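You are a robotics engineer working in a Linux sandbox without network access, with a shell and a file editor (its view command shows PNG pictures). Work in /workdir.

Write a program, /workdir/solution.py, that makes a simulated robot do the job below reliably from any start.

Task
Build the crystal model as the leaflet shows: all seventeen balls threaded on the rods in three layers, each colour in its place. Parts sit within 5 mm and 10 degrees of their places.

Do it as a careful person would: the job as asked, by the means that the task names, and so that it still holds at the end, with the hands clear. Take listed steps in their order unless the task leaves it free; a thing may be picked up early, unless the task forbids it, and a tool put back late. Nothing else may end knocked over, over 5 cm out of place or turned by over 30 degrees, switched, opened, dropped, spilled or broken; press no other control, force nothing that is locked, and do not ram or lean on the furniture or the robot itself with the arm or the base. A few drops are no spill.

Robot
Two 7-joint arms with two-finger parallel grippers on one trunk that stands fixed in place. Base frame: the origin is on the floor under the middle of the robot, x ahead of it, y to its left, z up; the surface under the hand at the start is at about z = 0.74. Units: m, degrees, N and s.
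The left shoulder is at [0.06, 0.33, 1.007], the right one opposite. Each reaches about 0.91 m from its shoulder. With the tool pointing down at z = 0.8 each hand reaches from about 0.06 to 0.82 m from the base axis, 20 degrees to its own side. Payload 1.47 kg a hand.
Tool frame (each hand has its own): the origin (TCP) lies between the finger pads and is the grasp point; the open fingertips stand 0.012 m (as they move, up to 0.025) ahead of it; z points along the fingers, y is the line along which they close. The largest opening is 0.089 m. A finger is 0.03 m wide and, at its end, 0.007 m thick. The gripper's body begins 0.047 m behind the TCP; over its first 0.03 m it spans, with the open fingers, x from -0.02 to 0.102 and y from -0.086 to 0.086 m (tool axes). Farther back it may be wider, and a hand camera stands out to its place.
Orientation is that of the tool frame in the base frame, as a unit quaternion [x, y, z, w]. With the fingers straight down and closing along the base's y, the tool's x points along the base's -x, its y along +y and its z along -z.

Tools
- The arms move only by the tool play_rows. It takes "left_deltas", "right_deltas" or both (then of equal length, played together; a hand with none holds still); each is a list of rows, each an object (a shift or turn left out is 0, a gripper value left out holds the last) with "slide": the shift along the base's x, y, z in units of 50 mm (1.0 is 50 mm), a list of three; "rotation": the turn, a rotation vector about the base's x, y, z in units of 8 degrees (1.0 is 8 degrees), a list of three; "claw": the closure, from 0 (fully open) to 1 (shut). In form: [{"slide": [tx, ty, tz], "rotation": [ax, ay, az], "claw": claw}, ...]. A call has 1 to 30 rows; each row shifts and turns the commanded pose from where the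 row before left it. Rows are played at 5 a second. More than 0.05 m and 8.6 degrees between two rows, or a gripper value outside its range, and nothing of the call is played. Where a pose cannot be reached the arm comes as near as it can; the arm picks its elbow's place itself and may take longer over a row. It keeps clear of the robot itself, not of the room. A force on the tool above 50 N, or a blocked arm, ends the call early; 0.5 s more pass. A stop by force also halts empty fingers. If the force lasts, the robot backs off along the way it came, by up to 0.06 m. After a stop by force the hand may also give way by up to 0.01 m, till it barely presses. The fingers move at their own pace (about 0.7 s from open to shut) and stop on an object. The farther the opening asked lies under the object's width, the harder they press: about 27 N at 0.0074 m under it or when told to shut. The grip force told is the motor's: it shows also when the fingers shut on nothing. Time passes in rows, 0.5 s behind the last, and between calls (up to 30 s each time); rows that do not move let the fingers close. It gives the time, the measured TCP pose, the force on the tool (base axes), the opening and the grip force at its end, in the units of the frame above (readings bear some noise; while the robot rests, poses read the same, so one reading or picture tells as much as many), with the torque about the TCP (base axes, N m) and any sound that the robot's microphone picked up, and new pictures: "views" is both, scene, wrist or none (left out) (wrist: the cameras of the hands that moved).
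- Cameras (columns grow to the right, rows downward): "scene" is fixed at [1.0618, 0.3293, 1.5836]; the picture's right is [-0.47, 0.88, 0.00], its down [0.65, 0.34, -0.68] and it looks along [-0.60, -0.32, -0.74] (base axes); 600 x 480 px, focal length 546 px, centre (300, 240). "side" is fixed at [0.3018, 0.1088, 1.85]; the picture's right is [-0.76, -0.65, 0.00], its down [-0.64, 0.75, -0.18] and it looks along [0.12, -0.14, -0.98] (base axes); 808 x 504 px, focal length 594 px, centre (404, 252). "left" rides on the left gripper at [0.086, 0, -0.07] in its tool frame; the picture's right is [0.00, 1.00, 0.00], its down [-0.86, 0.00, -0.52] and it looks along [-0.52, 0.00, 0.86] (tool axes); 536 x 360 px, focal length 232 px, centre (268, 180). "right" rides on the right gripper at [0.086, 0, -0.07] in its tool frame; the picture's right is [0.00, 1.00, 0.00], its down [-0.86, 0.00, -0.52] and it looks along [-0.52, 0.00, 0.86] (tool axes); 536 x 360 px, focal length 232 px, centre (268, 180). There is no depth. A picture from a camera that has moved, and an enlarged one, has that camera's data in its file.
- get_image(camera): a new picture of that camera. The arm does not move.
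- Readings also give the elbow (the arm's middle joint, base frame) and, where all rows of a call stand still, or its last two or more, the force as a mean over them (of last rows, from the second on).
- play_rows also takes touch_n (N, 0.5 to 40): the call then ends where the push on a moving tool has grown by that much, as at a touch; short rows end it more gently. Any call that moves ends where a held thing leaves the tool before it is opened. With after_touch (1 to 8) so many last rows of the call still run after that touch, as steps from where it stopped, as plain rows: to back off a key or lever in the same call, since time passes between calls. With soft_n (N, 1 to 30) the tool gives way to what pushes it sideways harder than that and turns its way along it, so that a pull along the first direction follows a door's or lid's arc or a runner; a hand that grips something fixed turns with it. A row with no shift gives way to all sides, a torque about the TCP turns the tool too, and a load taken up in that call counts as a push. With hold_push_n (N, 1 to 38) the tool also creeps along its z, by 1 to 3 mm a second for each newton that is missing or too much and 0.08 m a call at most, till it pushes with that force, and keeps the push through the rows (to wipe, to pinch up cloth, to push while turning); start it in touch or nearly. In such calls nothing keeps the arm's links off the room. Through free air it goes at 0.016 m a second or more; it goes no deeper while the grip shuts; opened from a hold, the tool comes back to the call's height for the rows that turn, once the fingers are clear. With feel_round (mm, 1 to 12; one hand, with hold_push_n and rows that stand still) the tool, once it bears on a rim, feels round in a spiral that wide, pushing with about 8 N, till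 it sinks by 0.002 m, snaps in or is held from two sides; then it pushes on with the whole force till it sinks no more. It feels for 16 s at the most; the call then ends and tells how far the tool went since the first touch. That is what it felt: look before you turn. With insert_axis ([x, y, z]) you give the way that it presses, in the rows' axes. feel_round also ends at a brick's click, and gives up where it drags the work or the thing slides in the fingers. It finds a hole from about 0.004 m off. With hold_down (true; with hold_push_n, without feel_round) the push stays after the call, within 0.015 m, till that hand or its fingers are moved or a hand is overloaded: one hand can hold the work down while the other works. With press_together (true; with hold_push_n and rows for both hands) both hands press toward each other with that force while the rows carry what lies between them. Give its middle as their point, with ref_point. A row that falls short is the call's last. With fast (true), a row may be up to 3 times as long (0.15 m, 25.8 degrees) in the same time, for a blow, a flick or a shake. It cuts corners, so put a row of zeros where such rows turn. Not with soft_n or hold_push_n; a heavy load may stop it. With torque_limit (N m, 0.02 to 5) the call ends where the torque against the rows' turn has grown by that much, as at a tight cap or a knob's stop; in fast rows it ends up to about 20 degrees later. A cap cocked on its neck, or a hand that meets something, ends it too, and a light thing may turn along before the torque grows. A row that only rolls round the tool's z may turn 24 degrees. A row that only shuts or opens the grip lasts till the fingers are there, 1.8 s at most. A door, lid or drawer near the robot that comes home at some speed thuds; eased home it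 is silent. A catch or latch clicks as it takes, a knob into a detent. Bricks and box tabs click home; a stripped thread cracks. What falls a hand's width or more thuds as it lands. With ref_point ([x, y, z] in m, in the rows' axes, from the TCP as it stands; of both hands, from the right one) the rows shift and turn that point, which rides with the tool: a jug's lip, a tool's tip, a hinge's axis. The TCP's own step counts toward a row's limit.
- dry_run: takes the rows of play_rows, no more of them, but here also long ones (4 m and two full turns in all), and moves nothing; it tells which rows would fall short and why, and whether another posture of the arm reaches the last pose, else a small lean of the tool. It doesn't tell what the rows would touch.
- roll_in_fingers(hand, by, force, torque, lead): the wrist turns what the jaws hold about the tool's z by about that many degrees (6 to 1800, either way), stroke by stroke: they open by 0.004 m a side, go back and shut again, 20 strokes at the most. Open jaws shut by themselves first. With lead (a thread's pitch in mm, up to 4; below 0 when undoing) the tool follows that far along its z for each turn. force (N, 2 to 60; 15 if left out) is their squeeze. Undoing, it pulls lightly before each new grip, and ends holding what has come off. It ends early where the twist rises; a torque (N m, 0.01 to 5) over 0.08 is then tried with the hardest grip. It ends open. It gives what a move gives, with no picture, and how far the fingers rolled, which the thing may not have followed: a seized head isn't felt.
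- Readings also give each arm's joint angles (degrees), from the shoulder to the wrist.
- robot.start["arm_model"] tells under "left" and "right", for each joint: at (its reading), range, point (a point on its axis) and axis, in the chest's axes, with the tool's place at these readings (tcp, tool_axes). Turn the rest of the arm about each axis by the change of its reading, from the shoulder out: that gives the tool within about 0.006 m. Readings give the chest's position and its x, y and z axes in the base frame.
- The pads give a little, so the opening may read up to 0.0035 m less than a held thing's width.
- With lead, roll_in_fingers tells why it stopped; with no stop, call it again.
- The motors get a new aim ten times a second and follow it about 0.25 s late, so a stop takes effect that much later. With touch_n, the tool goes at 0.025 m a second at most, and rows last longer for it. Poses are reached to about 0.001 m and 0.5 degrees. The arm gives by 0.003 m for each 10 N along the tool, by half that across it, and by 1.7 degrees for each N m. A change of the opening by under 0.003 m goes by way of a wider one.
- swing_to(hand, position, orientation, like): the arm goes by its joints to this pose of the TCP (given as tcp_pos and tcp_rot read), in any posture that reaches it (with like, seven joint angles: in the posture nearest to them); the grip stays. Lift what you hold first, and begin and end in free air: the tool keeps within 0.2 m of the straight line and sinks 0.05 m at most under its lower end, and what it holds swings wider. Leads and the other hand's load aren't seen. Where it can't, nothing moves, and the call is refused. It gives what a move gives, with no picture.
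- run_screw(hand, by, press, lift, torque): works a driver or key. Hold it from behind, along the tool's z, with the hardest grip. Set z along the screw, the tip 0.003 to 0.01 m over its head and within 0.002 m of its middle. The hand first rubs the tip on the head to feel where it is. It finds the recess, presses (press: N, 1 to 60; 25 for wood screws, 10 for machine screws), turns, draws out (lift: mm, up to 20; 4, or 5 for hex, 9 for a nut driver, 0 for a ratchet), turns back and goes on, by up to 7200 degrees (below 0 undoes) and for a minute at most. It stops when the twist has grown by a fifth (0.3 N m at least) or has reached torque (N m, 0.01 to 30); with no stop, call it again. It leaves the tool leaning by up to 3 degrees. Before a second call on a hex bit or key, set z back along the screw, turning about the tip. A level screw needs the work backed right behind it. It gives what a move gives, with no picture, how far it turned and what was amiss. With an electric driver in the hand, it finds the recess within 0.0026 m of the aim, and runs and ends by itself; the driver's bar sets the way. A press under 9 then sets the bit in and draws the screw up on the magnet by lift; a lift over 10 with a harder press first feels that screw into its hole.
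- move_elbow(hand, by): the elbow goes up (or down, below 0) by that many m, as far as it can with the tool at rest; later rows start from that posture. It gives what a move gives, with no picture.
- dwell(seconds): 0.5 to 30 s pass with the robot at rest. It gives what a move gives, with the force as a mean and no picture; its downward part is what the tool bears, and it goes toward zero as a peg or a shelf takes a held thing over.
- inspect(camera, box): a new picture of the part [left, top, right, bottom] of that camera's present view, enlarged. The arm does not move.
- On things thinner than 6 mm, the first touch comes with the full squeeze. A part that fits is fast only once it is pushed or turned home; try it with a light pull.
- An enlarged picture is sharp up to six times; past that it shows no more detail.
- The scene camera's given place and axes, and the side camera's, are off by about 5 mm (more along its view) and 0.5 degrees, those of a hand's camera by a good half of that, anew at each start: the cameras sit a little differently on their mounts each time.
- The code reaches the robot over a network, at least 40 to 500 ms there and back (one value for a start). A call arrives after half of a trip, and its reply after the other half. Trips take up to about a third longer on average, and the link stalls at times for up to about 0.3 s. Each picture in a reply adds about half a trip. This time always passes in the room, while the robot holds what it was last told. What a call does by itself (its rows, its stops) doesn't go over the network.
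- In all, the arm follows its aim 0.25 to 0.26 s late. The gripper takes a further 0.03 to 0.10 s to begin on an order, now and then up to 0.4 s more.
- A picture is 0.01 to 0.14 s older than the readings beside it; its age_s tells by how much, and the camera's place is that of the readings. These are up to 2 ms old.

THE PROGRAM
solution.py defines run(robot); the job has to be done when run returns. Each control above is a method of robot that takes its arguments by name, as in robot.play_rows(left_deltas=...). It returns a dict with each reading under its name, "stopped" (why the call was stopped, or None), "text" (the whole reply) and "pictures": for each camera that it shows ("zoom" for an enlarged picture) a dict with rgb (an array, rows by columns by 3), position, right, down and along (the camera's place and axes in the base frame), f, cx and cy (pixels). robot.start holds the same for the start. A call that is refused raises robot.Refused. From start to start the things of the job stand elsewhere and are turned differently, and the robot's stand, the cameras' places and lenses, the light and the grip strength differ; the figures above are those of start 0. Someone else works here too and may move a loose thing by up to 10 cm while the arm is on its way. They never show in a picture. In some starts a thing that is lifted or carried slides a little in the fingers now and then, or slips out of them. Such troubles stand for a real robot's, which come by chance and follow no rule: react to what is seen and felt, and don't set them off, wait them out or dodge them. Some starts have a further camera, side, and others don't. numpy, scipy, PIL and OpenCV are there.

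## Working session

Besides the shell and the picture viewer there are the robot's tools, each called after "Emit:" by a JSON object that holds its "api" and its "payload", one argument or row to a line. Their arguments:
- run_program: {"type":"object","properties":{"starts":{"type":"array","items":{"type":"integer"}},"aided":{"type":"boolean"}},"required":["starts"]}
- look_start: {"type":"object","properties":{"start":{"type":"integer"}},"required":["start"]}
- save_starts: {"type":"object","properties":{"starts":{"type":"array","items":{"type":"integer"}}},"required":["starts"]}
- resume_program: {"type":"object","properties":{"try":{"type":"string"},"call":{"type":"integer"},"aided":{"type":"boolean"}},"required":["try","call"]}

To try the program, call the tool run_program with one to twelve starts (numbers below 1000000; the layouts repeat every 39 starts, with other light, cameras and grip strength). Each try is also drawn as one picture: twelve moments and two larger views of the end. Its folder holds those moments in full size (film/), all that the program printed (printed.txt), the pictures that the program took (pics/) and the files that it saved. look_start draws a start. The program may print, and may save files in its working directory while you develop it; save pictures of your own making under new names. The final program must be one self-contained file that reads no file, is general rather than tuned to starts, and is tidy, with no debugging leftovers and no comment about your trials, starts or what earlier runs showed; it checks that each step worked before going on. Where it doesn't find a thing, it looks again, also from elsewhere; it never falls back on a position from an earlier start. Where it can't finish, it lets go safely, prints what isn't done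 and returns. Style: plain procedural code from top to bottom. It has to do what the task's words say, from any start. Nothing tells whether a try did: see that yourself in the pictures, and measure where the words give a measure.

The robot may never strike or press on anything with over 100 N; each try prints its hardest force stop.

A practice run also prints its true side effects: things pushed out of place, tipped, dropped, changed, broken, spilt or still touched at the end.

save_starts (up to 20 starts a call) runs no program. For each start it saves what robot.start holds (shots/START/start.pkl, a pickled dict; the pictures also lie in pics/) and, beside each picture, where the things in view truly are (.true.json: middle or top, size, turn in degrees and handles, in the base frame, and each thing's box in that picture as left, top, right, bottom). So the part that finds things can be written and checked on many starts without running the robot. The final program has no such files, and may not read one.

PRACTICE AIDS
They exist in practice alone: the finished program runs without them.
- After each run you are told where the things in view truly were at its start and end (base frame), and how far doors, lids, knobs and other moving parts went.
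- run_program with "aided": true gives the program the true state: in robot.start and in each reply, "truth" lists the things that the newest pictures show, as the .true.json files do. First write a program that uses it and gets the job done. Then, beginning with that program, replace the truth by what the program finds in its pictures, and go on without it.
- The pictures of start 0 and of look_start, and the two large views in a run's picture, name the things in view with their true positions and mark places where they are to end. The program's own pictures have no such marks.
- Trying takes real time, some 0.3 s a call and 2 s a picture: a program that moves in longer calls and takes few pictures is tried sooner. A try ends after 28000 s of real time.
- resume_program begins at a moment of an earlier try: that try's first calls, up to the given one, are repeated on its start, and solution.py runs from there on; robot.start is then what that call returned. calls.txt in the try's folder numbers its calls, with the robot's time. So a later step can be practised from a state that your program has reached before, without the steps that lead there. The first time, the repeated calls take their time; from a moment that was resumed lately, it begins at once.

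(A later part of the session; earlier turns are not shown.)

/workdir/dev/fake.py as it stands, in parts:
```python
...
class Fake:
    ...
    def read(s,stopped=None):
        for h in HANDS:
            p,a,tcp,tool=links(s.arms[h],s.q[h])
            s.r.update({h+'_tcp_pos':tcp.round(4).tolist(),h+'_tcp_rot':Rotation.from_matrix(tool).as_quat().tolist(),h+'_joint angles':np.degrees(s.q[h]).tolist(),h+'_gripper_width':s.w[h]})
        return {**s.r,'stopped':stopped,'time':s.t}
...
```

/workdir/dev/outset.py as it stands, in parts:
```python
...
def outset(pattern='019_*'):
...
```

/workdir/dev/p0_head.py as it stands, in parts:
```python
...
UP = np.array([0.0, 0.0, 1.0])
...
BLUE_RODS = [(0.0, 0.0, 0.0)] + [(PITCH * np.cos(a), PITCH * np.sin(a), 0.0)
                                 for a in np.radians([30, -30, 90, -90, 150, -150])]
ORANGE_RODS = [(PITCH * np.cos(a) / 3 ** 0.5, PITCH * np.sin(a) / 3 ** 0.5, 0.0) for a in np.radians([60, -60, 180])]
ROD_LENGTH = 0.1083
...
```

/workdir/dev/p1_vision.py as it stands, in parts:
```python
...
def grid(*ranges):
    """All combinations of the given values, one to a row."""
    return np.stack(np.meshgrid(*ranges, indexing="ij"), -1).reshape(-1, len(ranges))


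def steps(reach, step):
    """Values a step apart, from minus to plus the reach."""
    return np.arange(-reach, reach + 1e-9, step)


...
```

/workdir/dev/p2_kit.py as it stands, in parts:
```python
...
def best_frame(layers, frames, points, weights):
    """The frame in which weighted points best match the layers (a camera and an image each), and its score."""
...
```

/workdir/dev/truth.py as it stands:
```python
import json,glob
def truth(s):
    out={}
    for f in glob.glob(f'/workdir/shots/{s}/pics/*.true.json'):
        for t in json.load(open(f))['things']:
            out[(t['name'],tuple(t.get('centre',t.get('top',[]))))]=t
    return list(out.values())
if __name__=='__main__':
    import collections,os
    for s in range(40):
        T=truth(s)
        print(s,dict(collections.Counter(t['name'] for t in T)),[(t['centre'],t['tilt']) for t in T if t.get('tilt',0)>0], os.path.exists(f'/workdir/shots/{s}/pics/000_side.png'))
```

```bash
cd /workdir; cat dev/p4_*.py
```

```text
# ---------------------------------------------------------------- looking

def hand_camera(job, hand):
    """Where a hand's camera is now, without a new picture."""
    cam, pose = job.arms[hand].cam, pose_of(job, hand)
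    tool = rotation(pose).as_matrix()
    return {**cam, "eye": pose[:3] + tool @ cam["eye"], "axes": tool @ cam["axes"]}


def take_picture(job, name):
    """A new picture; a hand's camera is corrected for its mount."""
    cam = camera(job.robot.get_image(camera=name)["pictures"][name])
    return remounted(cam, job.arms[name].mount) if name in HANDS else cam


def take_close_up(job, hand, place, reach):
    """An enlarged picture of what lies within reach of a place; its camera is not corrected for the mount."""
    cam = remounted(hand_camera(job, hand), job.arms[hand].mount)
    size = np.array(cam["rgb"].shape[1::-1])
    half = size * min(0.5, reach * cam["f"] / ((place - cam["eye"]) @ cam["axes"][:, 2]) / size[1])
    middle = np.clip(project(cam, place), half, size - half)
    box = np.rint([*(middle - half), *(middle + half)]).astype(int).tolist()
    return camera(job.robot.inspect(camera=hand, box=box)["pictures"]["zoom"])


def view_options(job, hand, place, distance, aim=(0, -0.1), turn=None, steepness=0.7):
    """Poses from which a hand's camera looks down at a place, and their costs.

    Wished for are the distance, the place's spot in the picture (tangents), and a turn from the easy yaw.
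    """
    arm = job.arms[hand]
    yaws, pitches, distances = grid(yaws_at(arm, place), np.radians([0, 15, 30, 45]), distance + np.arange(4) * 0.03).T
    sight = arm.cam["axes"] @ unit([*aim, 1])
    poses = poses_holding(pitched(yaws, pitches), arm.cam["eye"] + distances[:, None] * sight, place)
    costs = strain(job, hand, poses) + 0.4 * pitches + 4 * (distances - distance)
    if turn is not None:
        costs += np.abs(yaws - easy_yaw(arm, place) - turn)
    steep = rotation(poses).apply(sight)[:, 2] < -steepness
    clear = clearance(job, poses, hand_spheres(WIDE), job.balls) > 0.025
    return poses, np.where(steep & clear, costs, np.inf)


def go_to_view(job, hands, place, distance, **wishes):
    """Takes the handiest of these hands to where it sees the place, and gives its name; None if none gets there."""
    options = {hand: view_options(job, hand, place, distance, **wishes) for hand in hands}
    for hand in sorted(hands, key=lambda name: options[name][1].min()):
        if np.isfinite(options[hand][1].min()):
            make_room_for(job, hand)
            if go_to_best(job, hand, *options[hand], width=WIDE) is not None:
                return hand
    return None


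def on_base(job, places):
    return (np.abs(to_frame(job.base, places) - BASE_MIDDLE)[..., :2] < BASE_HALF + 0.003).all(-1)


def at_rest(job, places):
    """The middles of balls that rest under or over these places: on the wooden base, the tray or the table."""
    on_tray = (np.abs(to_frame(job.kit, places))[..., :2] < TRAY_HALF + 0.006).all(-1)
    levels = np.select([on_base(job, places), on_tray], [0, TRAY_LEVEL], TABLE_LEVEL)
    return places * [1, 1, 0] + (job.kit[2] + levels + HALF_BORE)[..., None] * UP


def resting_place(job, cam, point):
    """Where a ball rests that is seen in the direction of this point."""
    for level in (0, TRAY_LEVEL, TABLE_LEVEL):
        place = at_height(cam, point, job.kit[2] + level + HALF_BORE)
        if at_rest(job, place)[2] > place[2] - 0.001:
            break
    return place


def model_in_sight(job, cam, points):
    """Along the line of sight to each point: whether a threaded ball hides the point, and the first one's colour."""
    rays, depths, colours = unit(points - cam["eye"]), np.full(len(points), np.inf), np.full(len(points), None)
    for step in job.built:
        offset = seat_of(job, step) - cam["eye"]
        inside = (rays @ offset) ** 2 - offset @ offset + (RADIUS + 0.001) ** 2
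        depth = np.where(inside > 0, rays @ offset - np.sqrt(np.abs(inside)), np.inf)
        colours[depth < depths] = step[1]
        depths = np.minimum(depths, depth)
    return depths < np.linalg.norm(points - cam["eye"], axis=1), colours


def shows_seated(job, cam, step):
    """Whether a picture shows a step's ball in its seat: its outline, and its colour where another would be seen."""
    seat, colour = seat_of(job, step), step[1]
    facing = unit(cam["eye"] - seat)
    disc = (circle(24)[:, None] * np.linspace(0.3, 0.88, 5)[:, None]).reshape(-1, 2)
    points = seat + RADIUS * (disc @ np.array(across(facing)) + np.sqrt(1 - (disc ** 2).sum(1, keepdims=True)) * facing)
    hidden, behind = model_in_sight(job, cam, points)
    telling = ~hidden & (behind != colour) & in_picture(cam, points)
    if telling.mean() < 0.2:
        return False
    colours = sample(cam["rgb"], project(cam, points[None, telling]))
    tint = tints(colours)
    tint["white"] = (1 - sum(tint.values())) * (colours.mean(2) > 0.5 * np.median(cam["rgb"]))
    # The bench is pale too, so a white ball needs the plainer outline.
    needed = 0.45 if colour == "white" else 0.25
    return tint[colour].mean() > 0.5 and trace_outline(cam, edge_field(cam, 0.8, 3), seat)[1] > needed


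def is_seated(job, hand, step):
    """Checks that a step's ball rests in its seat: from where the hand is, and if need be from other sides."""
    seat = seat_of(job, step)
    for turn in (None, 0.0, 1.6, -1.6):
        viewer = hand if turn is None else go_to_view(job, [hand], seat, 0.22, turn=turn, steepness=0.85)
        if viewer and in_picture(hand_camera(job, hand), seat, 20):
            if shows_seated(job, remounted(take_close_up(job, hand, seat, 0.08), job.arms[hand].mount), step):
                return True
    return False


def note_balls(job, cam, around=None, reach=0.6):
    """Enters the loose balls that a picture shows around a place in the job's list, and gives their entries."""
    middle = np.zeros(2) if around is None else to_frame(job.kit, around)[:2]
    rows, columns = (np.arange(max(at - reach, low), min(at + reach, high), 0.003)
                     for at, (low, high) in zip(middle, BENCH))
    places = at_rest(job, from_frame(job.kit, grid(rows, columns, [0]).reshape(len(rows), len(columns), 3)))
    allowed = (leaflet_gap(job, places) > 0) & (np.linalg.norm(places[..., :2] - job.base[:2], axis=-1) > PITCH)
    seen = []
    for point, colour, sure in spot_balls(cam, places, allowed):
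        place = resting_place(job, cam, point)
        doubt = 0.025 * np.linalg.norm(place - cam["eye"])
        if model_in_sight(job, cam, place[None])[0].any():
            continue
        ball = min(job.balls, key=lambda known: np.linalg.norm(known.middle - place), default=None)
        if ball is None or np.linalg.norm(ball.middle - place) > 0.03:
            ball = Ball(place, colour)
            job.balls.append(ball)
        if doubt < ball.doubt or np.linalg.norm(ball.middle - place) > doubt + ball.doubt:
            ball.middle, ball.colour, ball.doubt = place, colour, doubt
        ball.sure = max(ball.sure, sure)
        seen.append(ball)
    return seen


def look_at_ball(job, hand, ball):
    """Finds a ball under the hand anew, with its bore and its neighbours. False if it isn't there."""
    cam = take_picture(job, hand)
    ball.doubt = np.inf
    if ball not in note_balls(job, cam, ball.middle, 0.15):
        job.balls.remove(ball)
        return False
    cam = remounted(take_close_up(job, hand, ball.middle, 1.6 * RADIUS), job.arms[hand].mount)
    ball.middle = resting_place(job, cam, fit_ball(cam, ball.middle, 0.09, 0.06)[0])
    bore, facing = find_bore(cam, ball.middle), unit(cam["eye"] - ball.middle)
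    if bore is not None:
        ball.bore, ball.blind = bore, ()
    elif ball.bore is None or abs(facing @ ball.bore) > 0.45:
        ball.bore, ball.blind = None, (*ball.blind, facing)
    return True


def look_in_hand(job, hand, offset):
    """The held ball's middle and bore in the tool frame, and its colour; None if the hand is empty."""
    if opening(job, hand) < HOLDING:
        return None
    arm, pose = job.arms[hand], pose_of(job, hand)
    cam = take_close_up(job, hand, pose[:3] + rotation(pose).apply(offset), 1.6 * RADIUS)
    cam = remounted({**cam, "eye": arm.cam["eye"], "axes": arm.cam["axes"]}, arm.mount)
    middle, share = fit_ball(cam, offset, 0.35, 0.1)
    seen = SimpleNamespace(offset=offset, bore=None, colour=ball_colour(cam, middle))
    if share > 0.25:
        # The fingers centre the ball between them.
        seen.offset = middle * [1, 0, 1] - arm.trim
        bore = find_bore(cam, middle, shaded=(0, 1, 0))
        seen.bore = None if bore is None else -np.sign(bore[2]) * bore
    return seen


def survey_kit(job, spread):
    """Finds the rods exactly, and each hand's errors, from looks at the dots from turns spread all round."""
    sightings, miss = [], np.inf
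    for hand in sorted(HANDS, key=lambda name: HANDS[name] * job.kit[1]):
        arm = job.arms[hand]
        way = spread * np.sign(pose_of(job, hand)[5] - easy_yaw(arm, job.kit))
        for turn, distance, aim in ((2.2, 0.4, (0, -0.1)), (1.3, 0.26, (0.3, -0.25)), (0.3, 0.4, (-0.3, 0)),
                                    (-0.5, 0.26, (0, 0.1)), (-1.3, 0.4, (0.3, -0.4)), (-2.2, 0.26, (-0.3, -0.1))):
            if not go_to_view(job, [hand], job.kit[:3], distance if sightings else 0.4, aim=aim, turn=way * turn):
                continue
            field, reach, yaws = (0.07, 0.018, 0.07) if sightings else (0.12, 0.039, np.pi)
            cam = take_close_up(job, hand, job.kit[:3], field)
            frame, score = match_base(remounted(cam, arm.mount), job.kit, reach, yaws)
            dots = fit_dots(remounted(cam, arm.mount), frame)
            if score > 0.4 and len(dots) >= 4:
                sightings.append((hand, cam, dots))
                job.kit, errors, miss = fit_mounts(sightings, frame)
                job.base = job.kit
                for name, error in errors.items():
                    job.arms[name].mount, job.arms[name].bias = error[:6], error[6:]
    return miss < 0.8 and all(sum(name == hand for name, _, _ in sightings) >= 3 for hand in HANDS)


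def survey_leaflet(job):
    """Finds where the leaflet stands, so that the hands keep clear of it."""
    for aside, turn in ((0, None), (0.08, 1.5), (-0.08, -1.5), (0, 0)):
        place = from_frame(job.leaflet, [0.07, aside, 0.11])
        hand = go_to_view(job, HANDS, place, 0.38, aim=(0, -0.2), turn=turn, steepness=0.5)
        if hand:
            cam = take_picture(job, hand)
            frame, score = match_leaflet([cam], job.kit)
            if score > 0.45:
                job.leaflet = frame
                note_balls(job, cam)
                return True
    return False


def follow_base(job):
    """Finds the wooden base anew from above, since it may have slid; if it has slid far, looks once more."""
    job.base_in_doubt = False
    for turn in (None, 0.0, 1.2, -1.2):
        hand = go_to_view(job, HANDS, job.base[:3], 0.33, turn=turn, steepness=0.96)
        if hand is None:
            continue
        arm = job.arms[hand]
        frame, score = match_outline(remounted(take_close_up(job, hand, job.base[:3], 0.19), arm.mount), job.base)
        if score > 0.2:
            job.base, before = frame - np.append(arm.bias * [1, 1, 0], 0), job.base
            if np.linalg.norm(job.base[:2] - before[:2]) < 0.01:
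                return


def look_for_dropped(job, hand):
    """Lets a ball that got away roll to rest, and looks where it is now, and where those are that it may have hit."""
    rise(job, hand, HOVER)
    job.reading = job.robot.dwell(seconds=5)
    for name in (*job.fixed_cameras, hand):
        note_balls(job, take_picture(job, name))


def failures_at(job, ball):
    """The hands that have failed to take a ball at this one's place."""
    return [hand for hand, place in job.failures if np.linalg.norm(place - ball.middle) < 0.025]


def search(job, colour):
    """Looks over the bench till a loose ball of this colour shows: from afar, then closer by and from other sides."""
    for name in job.fixed_cameras:
        note_balls(job, take_picture(job, name))
    for distance, turn, rows, columns in ((0.33, None, (-0.17, 0.1), (-0.4, -0.14, 0.14, 0.4)),
                                          (0.25, 0.0, (-0.3, -0.05, 0.16), steps(0.44, 0.22))):
        for x, y in sorted(grid(rows, columns).tolist(), key=lambda place: place[1]):
            if any(ball.colour == colour and not failures_at(job, ball) for ball in job.balls):
                return
            place = from_frame(job.kit, [x, y, TABLE_LEVEL])
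            hand = go_to_view(job, HANDS, place, distance, turn=turn)
            if hand:
                note_balls(job, take_picture(job, hand), place, 0.35)
    if not any(ball.colour == colour for ball in job.balls):
        raise Stuck(f"no loose {colour} ball is to be seen")
```

```bash
cd /workdir; cat dev/p5_*.py
```

```text
# ---------------------------------------------------------------- planning

def grip_offsets(pitches, depths):
    """Where a ball's middle is to lie in the tool frame: near the fingertips, and toward their lower corners."""
    return np.column_stack([np.clip(-0.011 * pitches, -0.006, 0.006), 0 * pitches, FINGERTIP - depths])


def upright_attitudes(yaws, bore):
    """For each yaw, the lean that stands a bore of the tool frame upright."""
    tipped = rotation(np.column_stack([np.zeros((len(yaws), 5)), yaws])).apply(bore)
    leans = np.cross(tipped, UP) / np.sinc(np.arccos(tipped[:, 2:].clip(-1, 1)) / np.pi)
    return np.column_stack([leans[:, :2], yaws])


def thread_options(job, hand, rod, offset, bore, yaws=None):
    """Poses that hold a ball upright on a rod's tip, how far the fingers let it sink from each, and their costs."""
    arm = job.arms[hand]
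    place = from_frame(job.base, rod) + arm.bias + (ROD_LENGTH + HALF_BORE) * UP
    poses = poses_holding(upright_attitudes(yaws_at(arm, place) if yaws is None else yaws, bore), offset, place)
    gaps = clearance(job, shifted(poses, -arm.bias), hand_spheres(2 * RADIUS, LET_GO), [])
    insertions = np.minimum(gaps - 0.001, FULL_INSERTION)
    costs = strain(job, hand, shifted(poses, OVER_ROD * UP)) + 80 * np.maximum(0.009 - insertions, 0)
    return poses, insertions, np.where((insertions > LEAST_INSERTION) & (-bore[2] > 0.75), costs, np.inf)


def thread_costs(job, rod):
    """For each hand, what it costs to thread a ball that is held at each pitch and depth."""
    tables = {}
    for hand in HANDS:
        tables[hand] = np.full((len(GRIP_PITCHES), len(GRIP_DEPTHS)), np.inf)
        for row, column in np.ndindex(tables[hand].shape):
            pitch = GRIP_PITCHES[row]
            if -0.3 < pitch < 0.6:
                offset = grip_offsets(np.array([pitch]), GRIP_DEPTHS[column])[0]
                bore = np.array([np.sin(pitch), 0, -np.cos(pitch)])
                _, insertions, costs = thread_options(job, hand, rod, offset, bore)
                tables[hand][row, column] = np.where(insertions > LEAST_INSERTION + 0.001, costs, np.inf).min()
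        tables[hand] -= 0.5 * job.arms[hand].parked
    return tables


def grasp_options(job, hand, ball, table):
    """Poses in which a hand can take a ball, the ball's middle in the tool frame at each, and their costs.

    The table tells what threading then costs; a ball that is held unfit for that has to be put down once more.
    """
    arm, way = job.arms[hand], way_out(job, ball.middle)
    yaws, pitches, column = grid(yaws_at(arm, ball.middle), GRIP_PITCHES, range(len(GRIP_DEPTHS))).T
    column = column.astype(int)
    depths = np.take(GRIP_DEPTHS, column)
    offsets = grip_offsets(pitches, depths)
    poses = poses_holding(pitched(yaws, pitches), offsets, ball.middle)
    costs = strain(job, hand, shifted(poses, way))
    costs += 0.7 * np.abs(pitches) + 2 * (pitches > 0.8) + 50 * (max(GRIP_DEPTHS) - depths)
    if ball.bore is None:
        sights = unit(rotation(poses).apply(arm.cam["eye"] - offsets) + way)
        costs += 3 + sum(8 * np.maximum(sights @ blind - 0.7, 0) for blind in ball.blind)
    else:
        bores = rotation(poses).inv().apply(ball.bore)
        bores *= -np.sign(bores[:, 2:])
        pitch, roll = np.arctan2(bores[:, 0], -bores[:, 2]), np.abs(np.arcsin(bores[:, 1]))
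        direct = table[np.abs(pitch[:, None] - GRIP_PITCHES).argmin(1), column] + np.where(roll < 0.2, 3 * roll, np.inf)
        left_over = np.hypot(np.maximum(np.abs(pitch - 0.1) - 0.6, 0), np.maximum(roll - 0.1, 0))
        costs += np.minimum(direct, 2.5 + 3 * left_over)
    near = np.isfinite(costs)
    if near.any():
        others = [other for other in job.balls if other is not ball]
        gaps = clearance(job, poses[near], hand_spheres(AROUND_BALL, 2 * RADIUS), others, hollow=way[:2].any())
        costs[near] += np.where(gaps > -0.004, 3 * np.maximum(1 - gaps / 0.005, 0) ** 2 + 8 * (gaps < 0), np.inf)
    failed = failures_at(job, ball)
    return poses, offsets, costs + 0.5 * len(failed) + failed.count(hand) + 2 * max(0.6 - ball.sure, 0)


def choose_ball(job, balls, tables):
    """The ball that is easiest to take, the hand for it, and what that costs."""
    def nearness(ball):
        return min(np.linalg.norm(ball.middle - pose_of(job, hand)[:3]) + job.arms[hand].parked for hand in HANDS)

    best = None, None, np.inf
    for ball in sorted(balls, key=nearness):
        for hand in HANDS:
            cost = grasp_options(job, hand, ball, tables[hand])[2].min()
            if cost < best[2]:
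                best = ball, hand, cost
        if best[2] < 0.9:
            break
    return best


def free_places(job, hand):
    """Flat places on and before the tray where a hand may put a ball down for the arm nearest the rods, best first."""
    on_tray = grid([-0.0375, 0.0375], [-0.24, -0.17, 0.17, 0.24], [0])
    places = at_rest(job, from_frame(job.kit, np.vstack([on_tray, grid([-0.17, -0.22], steps(0.35, 0.05), [0])])))
    room = np.where(on_base(job, places), 0, 0.12)
    for ball in job.balls:
        room = np.minimum(room, np.linalg.norm(places - ball.middle, axis=1))
    reach = {name: np.linalg.norm(places[:, :2] - arm.points[0, :2], axis=1) for name, arm in job.arms.items()}
    nearest = min(HANDS, key=lambda name: np.linalg.norm(job.arms[name].points[0, :2] - job.kit[:2]))
    costs = (2 * np.abs(reach[nearest] - 0.48) + 4 * np.maximum(reach[hand] - 0.58, 0) - 12 * room
             + 0.5 * np.linalg.norm(places - pose_of(job, hand)[:3], axis=1))
    return [places[index] for index in np.argsort(costs) if room[index] > 0.06]


# ---------------------------------------------------------------- handling

def pick_up(job, hand, ball, table):
    """Looks at a ball closely, takes it and lifts it. Gives how it lies in the hand, or None if it wasn't taken."""
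    make_room_for(job, hand)
    for looks in range(5):
        poses, offsets, costs = grasp_options(job, hand, ball, table)
        now, way = pose_of(job, hand), way_out(job, ball.middle)
        same = (np.linalg.norm(poses[:, 3:] - now[3:], axis=1) < 0.1) & (looks > 0)
        move = plan_move(job, hand, shifted(poses, way), costs - 0.4 * looks ** 2 * same, AROUND_BALL, onward=-way)
        if move is None:
            park(job, hand)
            return None
        best, grasp, hover = move.index, poses[move.index], move.path[-1]
        off = np.linalg.norm(hover[:2] - now[:2]) if same[best] else np.inf
        if (off > 0.005 or move.swing) and not make_move(job, hand, move):
            return None
        if off < 0.03:
            break
        if not look_at_ball(job, hand, ball):
            return None
    else:
        return None
    if not (glide(job, hand, shifted(grasp, 0.2 * way), 0.025, touch_n=5) and glide(job, hand, grasp, 0.02, touch_n=5)):
        glide(job, hand, hover)
        return None
    settle(job, hand, grasp, 0.0008)
    set_fingers(job, hand, SQUEEZE)
    if not HOLDING < opening(job, hand) < 2 * RADIUS + 0.003:
        set_fingers(job, hand, AROUND_BALL)
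        glide(job, hand, hover)
        return None
    job.balls.remove(ball)
    glide(job, hand, hover)
    held = look_in_hand(job, hand, offsets[best])
    if held:
        held.foreseen_bore = None if ball.bore is None else rotation(grasp).inv().apply(ball.bore)
    return held


def put_down(job, hand, held):
    """Sets the held ball down on a free place, with its bore as nearly upright as the hand can lean."""
    arm = job.arms[hand]
    bore = held.foreseen_bore if held.bore is None else held.bore
    for place in free_places(job, hand)[:6]:
        upright = upright_attitudes(yaws_at(arm, place), -UP if bore is None else -np.sign(bore[2]) * bore)
        tilt = np.linalg.norm(upright[0, :2])
        leans = np.unique(np.minimum(tilt, np.radians([0, 10, 20, 28, 35, 45])))
        attitudes = np.vstack([upright * [lean / (tilt + 1e-9), lean / (tilt + 1e-9), 1] for lean in leans])
        poses = poses_holding(attitudes, held.offset, place)
        costs = strain(job, hand, shifted(poses, HOVER * UP)) + 5 * (tilt - np.linalg.norm(poses[:, 3:5], axis=1))
        costs[clearance(job, poses, hand_spheres(2 * RADIUS, LET_GO), job.balls) < 0.0015] = np.inf
        best = go_to_best(job, hand, shifted(poses, HOVER * UP), costs, load=held.offset, onward=-HOVER * UP)
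        free = best is not None and glide(job, hand, shifted(poses[best], 0.008 * UP), 0.025, touch_n=5)
        if opening(job, hand) < HOLDING:
            return
        if best is None:
            continue
        if not free:
            # Something unseen lies there, so the place counts as taken.
            job.balls.append(Ball(place, None))
            glide(job, hand, shifted(poses[best], HOVER * UP))
            held.offset = (look_in_hand(job, hand, held.offset) or held).offset
            continue
        glide(job, hand, shifted(poses[best], -0.004 * UP), 0.006, touch_n=3)
        pose = pose_of(job, hand)
        set_fingers(job, hand, LET_GO)
        rise(job, hand, HOVER)
        job.balls.append(Ball(pose[:3] + rotation(pose).apply(held.offset), held.colour, sure=1.0,
                              bore=None if bore is None else rotation(pose).apply(bore)))
        return
    raise Stuck("there is no free place to put a ball down")


def thread(job, hand, rod, held):
    """Carries the held ball over a rod and lets it go once the rod is well in its bore. False if it wasn't.

    A ball that meets the rod's tip is tried again a little aside. Where it went on trims the hand's aim for the next.
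    """
    poses, _, costs = thread_options(job, hand, rod, held.offset, held.bore)
    best = go_to_best(job, hand, shifted(poses, OVER_ROD * UP), costs, load=held.offset, onward=-2 * OVER_ROD * UP)
    if best is None:
        return False
    yaw = poses[best, 5:]
    near, far = 0.0015 * circle(5)[[0, 2, 4, 1, 3]], 0.0028 * circle(7)[[0, 3, 6, 2, 5, 1, 4]]
    for shift in [(0, 0), (0, 0), *near, *far]:
        seen = look_in_hand(job, hand, held.offset)
        if seen is None:
            return False
        held.offset, held.bore = seen.offset, seen.bore
        if held.bore is None:
            return False
        (aim,), (insertion,), (cost,) = thread_options(job, hand, rod, held.offset, held.bore, yaw)
        if np.isinf(cost):
            return False
        tip = shifted(aim, [*shift, 0])
        if np.linalg.norm((pose_of(job, hand) - tip) * [1, 1, 0, 0.1, 0.1, 0]) > 0.005:
            glide(job, hand, shifted(tip, OVER_ROD * UP))
        if glide(job, hand, shifted(tip, 0.003 * UP), 0.02, touch_n=5):
            settle(job, hand, shifted(tip, 0.002 * UP), 0.0006)
            glide(job, hand, shifted(tip, -insertion * UP), 0.01, touch_n=6)
            off = (pose_of(job, hand) - aim)[:3]
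            if off[2] < -0.004 and opening(job, hand) > HOLDING:
                job.arms[hand].bias = job.arms[hand].bias + 0.3 * off * [1, 1, 0]
                job.arms[hand].trim += 0.3 * rotation(aim).inv().apply(off * [1, 1, 0])
                set_fingers(job, hand, LET_GO)
                rise(job, hand, HOVER)
                return True
        rise(job, hand, tip[2] + OVER_ROD - pose_of(job, hand)[2], speed=0.05)
        job.base_in_doubt |= any(shift)
    return False


def next_ball(job, colour, tables):
    """The ball of this colour to go for, or one that is in its way, and the hand for it; None if none can be had."""
    wanted = [ball for ball in job.balls if ball.colour == colour]
    # A ball that has strayed onto the base comes first, before the model grows into the way.
    strays = [ball for ball in wanted if on_base(job, ball.middle) and not failures_at(job, ball)]
    choice = choose_ball(job, strays, tables)
    if choice[0] is not None:
        return choice[:2]
    choice = choose_ball(job, wanted, tables)
    if choice[2] > 8:
        in_the_way = [other for other in job.balls if other.colour != colour
                      and any(np.linalg.norm(other.middle - ball.middle) < 0.065 for ball in wanted)]
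        choice = min(choice, choose_ball(job, in_the_way, tables), key=lambda option: option[2])
    return choice[:2]


def place_ball(job, step):
    """One attempt at a step: fetches a ball of its colour and threads it, or gets it ready. True if it sits."""
    rod, colour, _ = step
    if job.base_in_doubt:
        follow_base(job)
    if not any(ball.colour == colour for ball in job.balls):
        search(job, colour)
    tables = thread_costs(job, rod)
    ball, hand = next_ball(job, colour, tables)
    if ball is None:
        job.failures += [(None, other.middle) for other in job.balls if other.colour == colour]
        job.balls = [other for other in job.balls if other.colour != colour]
        return False
    held = pick_up(job, hand, ball, tables[hand])
    job.base_in_doubt = on_base(job, ball.middle)
    fit = held is not None and held.colour == colour and held.bore is not None and not job.base_in_doubt
    if held is None:
        job.failures.append((hand, ball.middle))
    elif fit and thread(job, hand, rod, held):
        if is_seated(job, hand, step):
            return True
        job.misses += 1
        job.base_in_doubt = True
        look_for_dropped(job, hand)
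        return False
    elif opening(job, hand) > HOLDING:
        put_down(job, hand, held)
    if opening(job, hand) < HOLDING:
        # A ball that slips out right over its rod may thread itself.
        over_rod = np.linalg.norm((pose_of(job, hand)[:3] - seat_of(job, step))[:2]) < 0.04
        look_for_dropped(job, hand)
        return fit and over_rod and is_seated(job, hand, step)
    return False


# ---------------------------------------------------------------- the job

def find_kit(job):
    """Finds the rods and the leaflet, first roughly and then exactly, and notes the balls that show meanwhile."""
    cams = [camera(picture) for picture in job.robot.start["pictures"].values()]
    for spread in (1, 0.8, 0.6):
        job.kit = job.base = np.append(spot_base(cams), 0)
        # Till it is known exactly, the leaflet is given a wide berth.
        job.leaflet = match_leaflet(cams, job.kit)[0] - [0.03, 0, 0, 0]
        if survey_kit(job, spread) and survey_leaflet(job):
            for name in job.fixed_cameras:
                note_balls(job, take_picture(job, name))
            return
        cams = []
        for hand, side in HANDS.items():
            job.arms[hand].mount = np.zeros(6)
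            ahead = np.array([0.55, 0.1 * side, TABLE_HEIGHT])
            if go_to_view(job, [hand], ahead, 0.45):
                cams.append(take_picture(job, hand))
        cams += [take_picture(job, name) for name in job.fixed_cameras]
    raise Stuck("the rods and the leaflet were not found")


def build_model(job):
    """Takes the leaflet's steps in their order; a step counts once its ball has been seen in its seat."""
    find_kit(job)
    for step in STEPS:
        job.attempt = job.misses = 0
        while not place_ball(job, step):
            job.attempt += 1
            if job.attempt == ATTEMPTS or job.misses == MISSES:
                raise Stuck(f"the next {step[1]} ball could not be threaded")
        job.built.append(step)


def clear_hand(job, hand):
    """Takes a hand aside. A ball that it still holds is lowered till it rests, and let go."""
    if not park(job, hand):
        rise(job, hand, HOVER)
    if HOLDING < opening(job, hand) < 2 * RADIUS + 0.003:
        rise(job, hand, TABLE_HEIGHT - pose_of(job, hand)[2], speed=0.02, touch_n=4)
        set_fingers(job, hand, LET_GO)
        rise(job, hand, HOVER)


def run(robot):
    """Builds the model and takes the hands aside; tells what is left undone, if anything."""
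    start = robot.start
    job = SimpleNamespace(robot=robot, reading=start, arms={hand: describe_arm(start, hand) for hand in HANDS},
                          fixed_cameras=[name for name in start["pictures"] if name not in HANDS],
                          kit=None, base=None, base_in_doubt=False, leaflet=None,
                          balls=[], built=[], failures=[], attempt=0, misses=0)
    try:
        build_model(job)
        print(f"All {len(STEPS)} balls were seen in their places.")
    except (Stuck, robot.Refused) as trouble:
        print(f"Not done: {len(STEPS) - len(job.built)} of the {len(STEPS)} balls are not in place ({trouble}).")
    for hand in sorted(HANDS, key=lambda name: not job.arms[name].parked):
        try:
            clear_hand(job, hand)
        except robot.Refused as trouble:
            print(f"Not done: the {hand} hand is not clear ({trouble}).")
```

```bash
cd /workdir; for f in push trace noside letgo outset lib ed calib; do echo "#### $f"; cat dev/$f.py; done; ls runs | tail -15
```

```text
#### push


# ---------------------------------------------------------------- practice only: measures the base, and pushes it twice
_place_ball, _seen = place_ball, set()
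def _push(job, by, along):
    side = 1 if job.kit[1] < 0 else -1
    hand = "left" if job.kit[1] > -0.05 else "right"
    make_room_for(job, hand)
    for side in (1, -1):
        begin = from_frame(job.base, [along, side * (0.0774 + 0.026), -0.009])
        yaws = np.array([np.pi - side * np.pi / 2 * 1.0, np.pi + side * np.pi / 2 * 1.0])
        poses = poses_holding(pitched(yaws, np.array([0.0, 0.0])), np.array([0, 0, FINGERTIP]), begin)
        poses[:, 3] = -side * 0.45
        poses = poses_holding(poses, np.array([0, 0, FINGERTIP]), begin)
        costs = np.where(clearance(job, poses, hand_spheres(0.001), job.balls) > 0.001, strain(job, hand, shifted(poses, 0.1 * UP)), np.inf)
        best = go_to_best(job, hand, shifted(poses, 0.1 * UP), costs, width=0.001)
        if best is not None:
            glide(job, hand, poses[best], 0.025, touch_n=5)
            glide(job, hand, shifted(poses[best], [0, -side * (0.012 + by), 0]), 0.02, touch_n=15)
            glide(job, hand, poses[best]); rise(job, hand, 0.14)
            _say("PUSHED", side, by)
            return
    _say("PUSH not possible")
def place_ball(job, step):
    k = len(job.built)
    if k not in _seen:
        _seen.add(k)
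        if k == 4: _push(job, 0.008, -0.03)
        if k == 12: _push(job, 0.03, -0.02)
        keep = job.base, job.base_in_doubt
        _say("measure only", k)
        follow_base(job)
        job.base, job.base_in_doubt = keep
    return _place_ball(job, step)
#### trace


# ---------------------------------------------------------------- practice only
import pickle as _pickle
_J = {"n": 0, "rec": [], "log": None}
def _r(v, n=4):
    return None if v is None else np.round(np.asarray(v, float), n).tolist()
def _p(pose):
    return _r(pose[:3]) + _r(np.degrees(pose[3:]), 0)
def _say(*a):
    text = " ".join(str(x) for x in a).replace("np.float64", "").replace("np.float32", "").replace(
        "the force on the tool changed by as much as was asked; the commanded pose now lies on the row's line, as far along as the tool got", "TOUCH")
    print("%6.1f p%d" % (_J["job"].reading.get("time", 0) if "job" in _J else 0, _J["n"]), text, file=_J["log"], flush=True)
def _wrap(name, after=None, before=None):
    f = globals()[name]
    def g(*a, **k):
        if a and isinstance(a[0], SimpleNamespace) and hasattr(a[0], "robot"):
            _J["job"] = a[0]
        if before: before(*a, **k)
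        out = f(*a, **k)
        if after: after(out, *a, **k)
        return out
    globals()[name] = g
def _ball(b):
    return None if b is None else (b.colour, _r(b.middle), _r(b.bore, 2), round(b.sure, 2))
def _geo(cam):
    return {k: v for k, v in cam.items() if k != "rgb"}
def _keep(kind, *values):
    _J["rec"].append((kind, _J["n"], *values))
def _count(f):
    def g(**k):
        _J["n"] += 1
        return f(**k)
    return g
class _Robot:
    def __init__(self, robot):
        self._robot = robot
    def __getattr__(self, name):
        value = getattr(self._robot, name)
        return _count(value) if name in ("get_image", "inspect") else value
_run = run
def run(robot):
    real = type(robot).__name__ != "Fake"
    _J["log"] = open("log.txt", "w") if real else None
    try:
        _run(_Robot(robot) if real else robot)
    finally:
        if real:
            _pickle.dump(_J["rec"], open("rec.pkl", "wb"))
            _J["log"].close()
            log = open("log.txt").read()
            print({key: log.count(key) for key in ("=== step", "threaded True", "threaded False", "put down", "look False", "SEARCH", "left the tool", "STOP", "FAILED", "seated False", "DROPPED", "OUTLINE")}, "t", _J["job"].reading["time"])
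_wrap("place_ball", before=lambda job, step: _say("=== step", len(job.built), step[1], _r(step[0][:2], 3), "known", len(job.balls)))
_wrap("choose_ball", lambda o, job, *a: _say("choose", _ball(o[0]), o[1], round(o[2], 2)))
_wrap("plan_move", lambda o, job, hand, poses, costs, *a, **k: _say("  plan", hand, "FAILED" if o is None else (_p(poses[o.index]), round(costs[o.index], 2)), "best", round(np.min(costs), 2)))
_wrap("make_move", lambda o, job, hand, move: _say("  went", hand, "" if o else "FAILED", "at", _r(pose_of(job, hand)[:3]), "q", _r(job.reading[hand + "_joint angles"], 0)))
_wrap("elbow_swing", lambda o, job, hand, poses: (o is None or len(o)) and _say("    swing", None if o is None else len(o), _p(poses[-1]), _r(job.reading[hand + "_joint angles"], 0)))
_wrap("look_at_ball", lambda o, job, hand, ball: _say("  look", o, _ball(ball)))
_wrap("look_in_hand", lambda o, job, hand, offset: (_keep("hand", hand, offset, o and dict(vars(o))), _say("  in hand", o and (o.colour, _r(o.offset * 1000, 1), _r(o.bore, 2)), "was", _r(offset * 1000, 1), "w", opening(job, hand))))
_wrap("put_down", before=lambda job, hand, held: _say("put down"))
_wrap("search", before=lambda job, colour: _say("SEARCH", colour))
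_wrap("thread", lambda o, job, *a: _say("threaded", o, _r(job.arms[a[0]].trim * 1000, 1), _r(job.arms[a[0]].bias * 1000, 1)))
_wrap("is_seated", lambda o, job, hand, step: (_keep("seat", hand, len(job.built), job.kit, job.arms[hand].mount), _say("seated", o)))
_wrap("look_for_dropped", before=lambda job, hand: _say("DROPPED", hand, _p(pose_of(job, hand))))
_wrap("match_base", lambda o, *a: _say("  base", _r(o[0]), round(o[1], 2)))
_wrap("fit_mounts", lambda o, sightings, frame: (_keep("mounts", [(h, _geo(c), d) for h, c, d in sightings], o), _say("  kit", len(sightings[-1][2]), _r(o[0]), {h: _r(m * 1000, 1) for h, m in o[1].items()}, round(o[2], 2))))
_wrap("match_leaflet", lambda o, *a: _say("  leaflet", _r(o[0], 3), round(o[1], 2)))
_wrap("note_balls", lambda o, job, cam, *a: a or _say("  noted", len(o), "known", {c: sum(b.colour == c for b in job.balls) for c in ("blue", "orange", "white")}))
_wrap("play", lambda o, job, hand, poses, *a, **k: o or _say("    STOP", hand, job.reading["stopped"], "at", _p(pose_of(job, hand)), "aim", _p(poses[-1]), "F", job.reading[hand + "_ft_force"], "w", opening(job, hand)))
_wrap("set_fingers", before=lambda job, hand, width: _say("    fingers", width, "at", _r(pose_of(job, hand)[:3]), "F", job.reading[hand + "_ft_force"]))
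_wrap("find_bore", lambda o, cam, middle, **k: _keep("bore", _geo(cam), middle, o))
_wrap("fit_ball", lambda o, cam, guess, *a: _keep("ball", _geo(cam), guess, a, o) if a != (0.12, 0.05) else None)
_wrap("match_outline", lambda o, cam, frame: (_keep("outline", _geo(cam), frame, o), _say("  OUTLINE", _r((o[0] - _J["job"].kit)[:2] * 1000, 1), _r(np.degrees(o[0][3] - _J["job"].kit[3]), 2), round(float(o[1]), 2), "eye", _r(to_frame(frame, cam["eye"]), 2))))
#### noside


# ---------------------------------------------------------------- practice only: as if there were no side camera
class _NoSide:
    def __init__(self, robot):
        self._robot = robot
        self.start = {**robot.start, "pictures": {k: v for k, v in robot.start["pictures"].items() if k != "side"}}
    def __getattr__(self, name):
        return getattr(self._robot, name)
    def get_image(self, camera):
        assert camera != "side"
        return self._robot.get_image(camera=camera)
_run_with_side = run
def run(robot):
    print("cameras", list(robot.start["pictures"]))
    _run_with_side(_NoSide(robot))
#### letgo


# ---------------------------------------------------------------- practice only: lets go of some balls on their way
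_G = {"rng": None, "armed": False, "done": set()}
_thread, _play = thread, play
def thread(job, hand, rod, held):
    if _G["rng"] is None:
        _G["rng"] = np.random.default_rng(int(abs(job.kit[0]) * 1e7))
    k = len(job.built)
    _G["armed"] = k not in _G["done"] and (k == 16 or _G["rng"].random() < 0.3)
    _G["done"].add(k)
    try:
        return _thread(job, hand, rod, held)
    finally:
        _G["armed"] = False
def play(job, hand, poses, width=None, rest=0, **options):
    if not (_G["armed"] and len(poses) > 8):
        return _play(job, hand, poses, width, rest, **options)
    _G["armed"] = False
    far = np.flatnonzero(np.linalg.norm(poses[:, :2] - job.kit[:2], axis=1) > 0.055)
    k = int(_G["rng"].integers(0, max(min(far.max() if len(far) else 0, len(poses) - 4, 25), 1)))
    rows = [{"slide": (s / 0.05).tolist(), "rotation": (np.degrees(t) / 8).tolist()}
            for s, t in zip(np.diff(poses[:, :3], axis=0), turns_between(poses))][:k + 3]
    rows[k]["claw"] = 1 - LET_GO / WIDE
    job.reading = job.robot.play_rows(**{hand + "_deltas": rows})
    set_fingers(job, hand, SQUEEZE)
    _say("LETGO", len(job.built), _r(to_frame(job.kit, poses[k + 1, :3]), 3))
    return False
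#### outset
exec(open('/workdir/dev/calib.py').read().split("if __name__")[0])
def outset(pattern='019_*'):
    D=[]
    for f in sorted(glob.glob(f'/workdir/runs/{pattern}/rec.pkl')):
        run=f.split('/')[-2]; rec=pickle.load(open(f,'rb')); P=pics(run)
        kit,err,_=[r for r in rec if r[0]=='mounts'][-1][3]
        for r in rec:
            if r[0]=='outline':
                cam={**camera(loadpic(P[r[1]-1])),**r[2]}; D.append((P[r[1]-1],cam,kit))
    return D
#### lib
import sys; sys.path.insert(0,'/workdir/dev')
from hdr import *
import glob as _g
for _f in sorted(_g.glob('/workdir/dev/p[0-9]_*.py')): exec(compile(open(_f).read(),_f,'exec'))
np.set_printoptions(precision=4,suppress=True,linewidth=200)
#### ed
def sub(p,a,b,new):
    s=open(p).read(); i=s.index(a); j=s.index(b,i) if b else len(s); open(p,'w').write(s[:i]+new+s[j:])
def rep(p,a,b):
    s=open(p).read(); assert s.count(a)==1,(p,a,s.count(a)); open(p,'w').write(s.replace(a,b))
P0,P1,P2,P3,P4,P5=['/workdir/dev/'+n for n in ('p0_head.py','p1_vision.py','p2_kit.py','p3_arm.py','p4_look.py','p5_task.py')]
TR='/workdir/dev/trace.py'; FK='/workdir/dev/fake.py'
#### calib
exec(open('/workdir/dev/lib.py').read())
import re,os
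def logof(run):
    f=f'/workdir/runs/{run}/log.txt'
    return open(f if os.path.exists(f) else f'/workdir/runs/{run}/printed.txt').read()
def pics(run): return [f for f in sorted(glob.glob(f'/workdir/runs/{run}/pics/*.png'),key=lambda f:int(os.path.basename(f).split('_')[0])) if not os.path.basename(f).startswith('000')]
def sightings(run):
    hand=None; S=[]; P=pics(run); k=0
    for l in logof(run).splitlines():
        m=re.search(r'(?:went|go) (left|right)',l)
        if m: hand=m[1]
        m=re.search(r'  base \[(.*?)\]',l)
        if m:
            cam=camera(loadpic(P[k])); k+=1
            fr=np.array(eval(m[1])); fr,_=match_base(cam,fr,0.015,0.07); d=fit_dots(cam,fr)
            S.append((hand,{k:v for k,v in cam.items() if k!='rgb'},d,fr))
    return S
if __name__=='__main__':
    D={r:sightings(r) for r in sys.argv[1:]}; pickle.dump(D,open('/workdir/tmp/sight.pkl','wb'))
016_start833253
016_start837145
016_start886244
016_start949425
016_start951838
017_start833253
017_start951838
018_start148575
018_start204344
018_start479023
018_start603356
018_start70180
019_start319009
019_start490493
019_start698793
```

View /workdir/tmp/m.png

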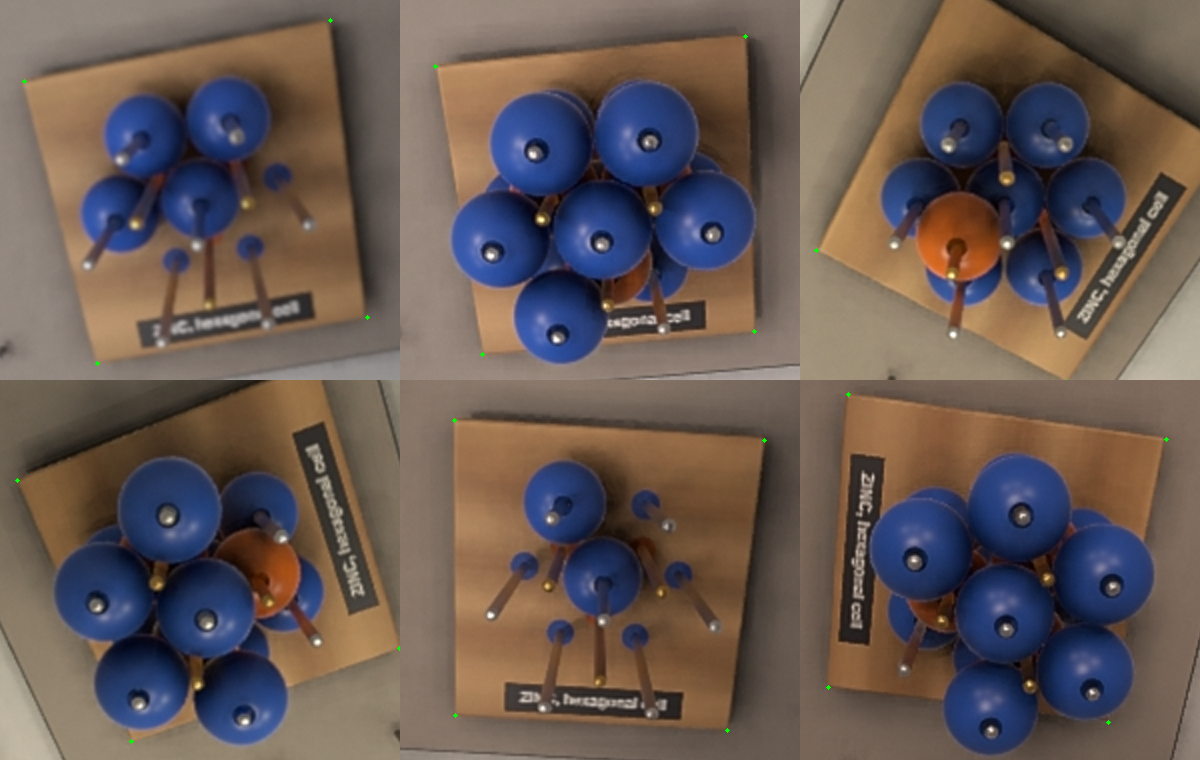

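```bash
cd /workdir; grep -n "OUTLINE\|PUSH" runs/019_start490493/log.txt | head -40; cat dev/hdr.py dev/mont.py
```

```text
64:  57.4 p15   OUTLINE [1.0, -2.0] -0.0 0.31 eye [0.06, -0.01, 0.33]
83:  82.1 p21   OUTLINE [1.0, -1.8] -0.0 0.32 eye [0.05, 0.02, 0.33]
102: 108.7 p27   OUTLINE [0.0, -1.6] 0.11 0.32 eye [0.06, 0.0, 0.33]
121: 133.8 p33   OUTLINE [0.4, -1.8] -0.0 0.32 eye [0.06, 0.0, 0.33]
140: 158.0 p38 PUSH not possible
144: 160.1 p39   OUTLINE [-0.2, -2.4] 0.11 0.33 eye [0.03, -0.05, 0.33]
163: 190.6 p45   OUTLINE [-0.8, -2.0] 0.23 0.33 eye [-0.02, -0.06, 0.33]
186: 221.5 p53   OUTLINE [-0.8, -2.0] 0.23 0.33 eye [-0.01, -0.06, 0.33]
205: 248.2 p59   OUTLINE [-1.2, -2.0] -0.0 0.33 eye [-0.02, -0.06, 0.33]
224: 276.8 p65   OUTLINE [0.2, -2.8] -0.11 0.31 eye [0.03, -0.05, 0.33]
243: 304.1 p71   OUTLINE [-0.2, -2.4] 0.11 0.31 eye [0.02, -0.05, 0.33]
274: 355.3 p82   OUTLINE [1.2, -1.6] -0.0 0.33 eye [0.05, -0.04, 0.33]
278: 358.2 p83   OUTLINE [1.4, -1.4] 0.11 0.33 eye [0.05, -0.04, 0.33]
317: 419.7 p95   OUTLINE [0.9, -0.1] -0.34 0.33 eye [0.05, 0.03, 0.33]
338: 448.2 p100 PUSH not possible
342: 450.2 p101   OUTLINE [0.5, -1.7] -0.0 0.31 eye [0.06, -0.01, 0.33]
363: 481.9 p107   OUTLINE [1.3, -0.7] -0.0 0.33 eye [0.06, 0.0, 0.33]
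385: 515.6 p113   OUTLINE [0.1, -2.3] -0.11 0.29 eye [0.04, -0.04, 0.33]
420: 600.2 p127   OUTLINE [-1.5, -2.7] -0.11 0.26 eye [-0.02, -0.06, 0.33]
424: 603.2 p128   OUTLINE [-1.5, -2.5] -0.0 0.25 eye [-0.02, -0.06, 0.33]
461: 656.1 p138   OUTLINE [0.2, -1.8] -0.11 0.27 eye [0.04, -0.04, 0.33]
import cv2, numpy as np, json, glob, pickle, sys, time
from scipy.optimize import least_squares
from scipy.spatial.transform import Rotation
sys.path.insert(0,'/workdir/dev')
from mont import mont
from truth import truth
RADIUS=0.02; MOUTH=0.005
def loadpic(f):
    p={k:(np.array(v) if isinstance(v,list) else v) for k,v in json.load(open(f[:-4]+'.json')).items()}
    p['rgb']=cv2.imread(f)[...,::-1].copy(); return p
def start(s): return pickle.load(open(f'/workdir/shots/{s}/start.pkl','rb'))
BORE_EDGES=((0.0046,0.01946,0.12),(0.003,0.0179,0.2))
import sys,cv2,numpy as np
def mont(files,cols,out,scale=1.0,labels=None):
    ims=[cv2.imread(f) if isinstance(f,str) else f for f in files]
    ims=[cv2.resize(i,None,fx=scale,fy=scale,interpolation=cv2.INTER_AREA if scale<1 else cv2.INTER_CUBIC) for i in ims]
    h=max(i.shape[0] for i in ims);w=max(i.shape[1] for i in ims)
    rows=(len(ims)+cols-1)//cols
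    M=np.zeros((rows*h,cols*w,3),np.uint8)
    for k,i in enumerate(ims):
        M[k//cols*h:k//cols*h+i.shape[0],k%cols*w:k%cols*w+i.shape[1]]=i
        if labels: cv2.putText(M,str(labels[k]),(k%cols*w+4,k//cols*h+16),0,0.55,(0,255,0),1,cv2.LINE_AA)
    cv2.imwrite(out,M)
if __name__=='__main__':
    import os
    f=sys.argv[4:]
    mont(f,int(sys.argv[2]),sys.argv[1],float(sys.argv[3]),[os.path.basename(x)[:-4] for x in f])
```

```bash
cd /workdir; cat > tmp/t1.py <<'E'
exec(open('/workdir/dev/outset.py').read())
D=outset()
def tips_layer(cam,s1,s2):
    g=np.sqrt(cam["rgb"][...,:2].mean(2)+8)
    px=cam["f"]/0.22
    return (cv2.GaussianBlur(g,(0,0),s1*px)-cv2.GaussianBlur(g,(0,0),s2*px)).astype(np.float32)
for s1,s2 in ((0.001,0.003),(0.0015,0.003),(0.0015,0.0045),(0.002,0.004)):
  for L in (ROD_LENGTH-0.001,):
    R=[]
    for f,cam,kit in D:
        tips=np.array(BLUE_RODS+ORANGE_RODS)+L*UP
        lay=[(cam,tips_layer(cam,s1,s2))]
        fr=kit+[0.002,-0.002,0,0.01]
        for reach,turn,step in ((0.006,0.06,0.001),(0.001,0.02,0.0002)):
            fr,sc=best_frame(lay,fr+grid(steps(reach,step),steps(reach,step),[0],steps(turn,10*step)),tips,np.full(10,0.1))
        R.append([*(fr-kit)[:2]*1000,np.degrees(fr[3]-kit[3]),sc])
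    R=np.array(R); print(s1,s2,L)
    runs=np.array([f.split('/')[3] for f,_,_ in D])
    for r in sorted(set(runs)): print('  ',r,R[runs==r].mean(0),R[runs==r].std(0),R[runs==r][:,3].min())
print(D[0][1]['f'],D[0][1]['rgb'].shape)
E
python3 tmp/t1.py; grep -n "threaded True" runs/019_start490493/log.txt | tail -5;  grep -n "kit " runs/019_*/log.txt | tail -1
```

```text
0.001 0.003 0.10729999999999999
   019_start319009 [0.0941 0.7059 0.0135 1.8741] [0.1392 0.5785 0.1516 0.5373] 0.9462745368480683
   019_start490493 [-0.2421  0.3158  0.0844  2.0353] [0.4838 0.3513 0.189  0.4599] 1.0635874450206757
   019_start698793 [0.6235 0.4471 0.0674 1.9396] [0.5526 0.2872 0.1247 0.4743] 1.143464744091034
0.0015 0.003 0.10729999999999999
   019_start319009 [0.0824 0.6118 0.0202 1.125 ] [0.1382 0.6597 0.1632 0.3181] 0.5244586735963822
   019_start490493 [-0.2105  0.1895  0.1146  1.2106] [0.4919 0.364  0.2036 0.3148] 0.536610546708107
   019_start698793 [0.6471 0.3529 0.0944 1.1428] [0.5337 0.2428 0.1632 0.3076] 0.5870740771293641
0.0015 0.0045 0.10729999999999999
   019_start319009 [0.0471 0.6353 0.0674 1.4639] [0.1289 0.637  0.142  0.3868] 0.6562591999769211
   019_start490493 [-0.2211  0.2421  0.0784  1.591 ] [0.4674 0.3924 0.1969 0.4108] 0.6758922994136811
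   019_start698793 [0.6353 0.3882 0.0337 1.4771] [0.5583 0.222  0.218  0.3812] 0.7156249046325684
0.002 0.004 0.10729999999999999
   019_start319009 [0.     0.6471 0.0539 0.8537] [0.1815 0.667  0.3361 0.2215] 0.3716948002576828
   019_start490493 [-0.2526  0.2737  0.0482  0.927 ] [0.4393 0.3795 0.2178 0.252 ] 0.35655332878232004
   019_start698793 [0.6235 0.3882 0.0337 0.8537] [0.5816 0.2518 0.2284 0.224 ] 0.393338431417942
308.8 (360, 536, 3)
358: 479.8 p105 threaded True [-0.4, -0.3, -0.0] [-0.3, 0.7, -0.4]
380: 513.6 p111 threaded True [0.4, -0.5, -0.0] [-0.0, -0.1, 0.4]
415: 598.1 p125 threaded True [0.2, 0.4, -0.1] [-0.7, 0.4, 0.4]
456: 654.0 p136 threaded True [-0.1, -0.3, -0.1] [-0.4, 1.0, 0.4]
483: 685.6 p143 threaded True [0.0, -0.4, -0.0] [-0.1, 1.0, -0.4]
runs/019_start698793/log.txt:56:  55.1 p12   kit 7 [0.579, 0.0703, 0.7632, 0.0003] {'left': [-2.5, 0.8, 0.9, 0.1, 0.6, 3.2, 0.6, 0.0, 0.2], 'right': [-3.8, -7.6, 4.8, 0.2, -0.2, 0.7, -0.6, -0.0, -0.2]} 0.28
```

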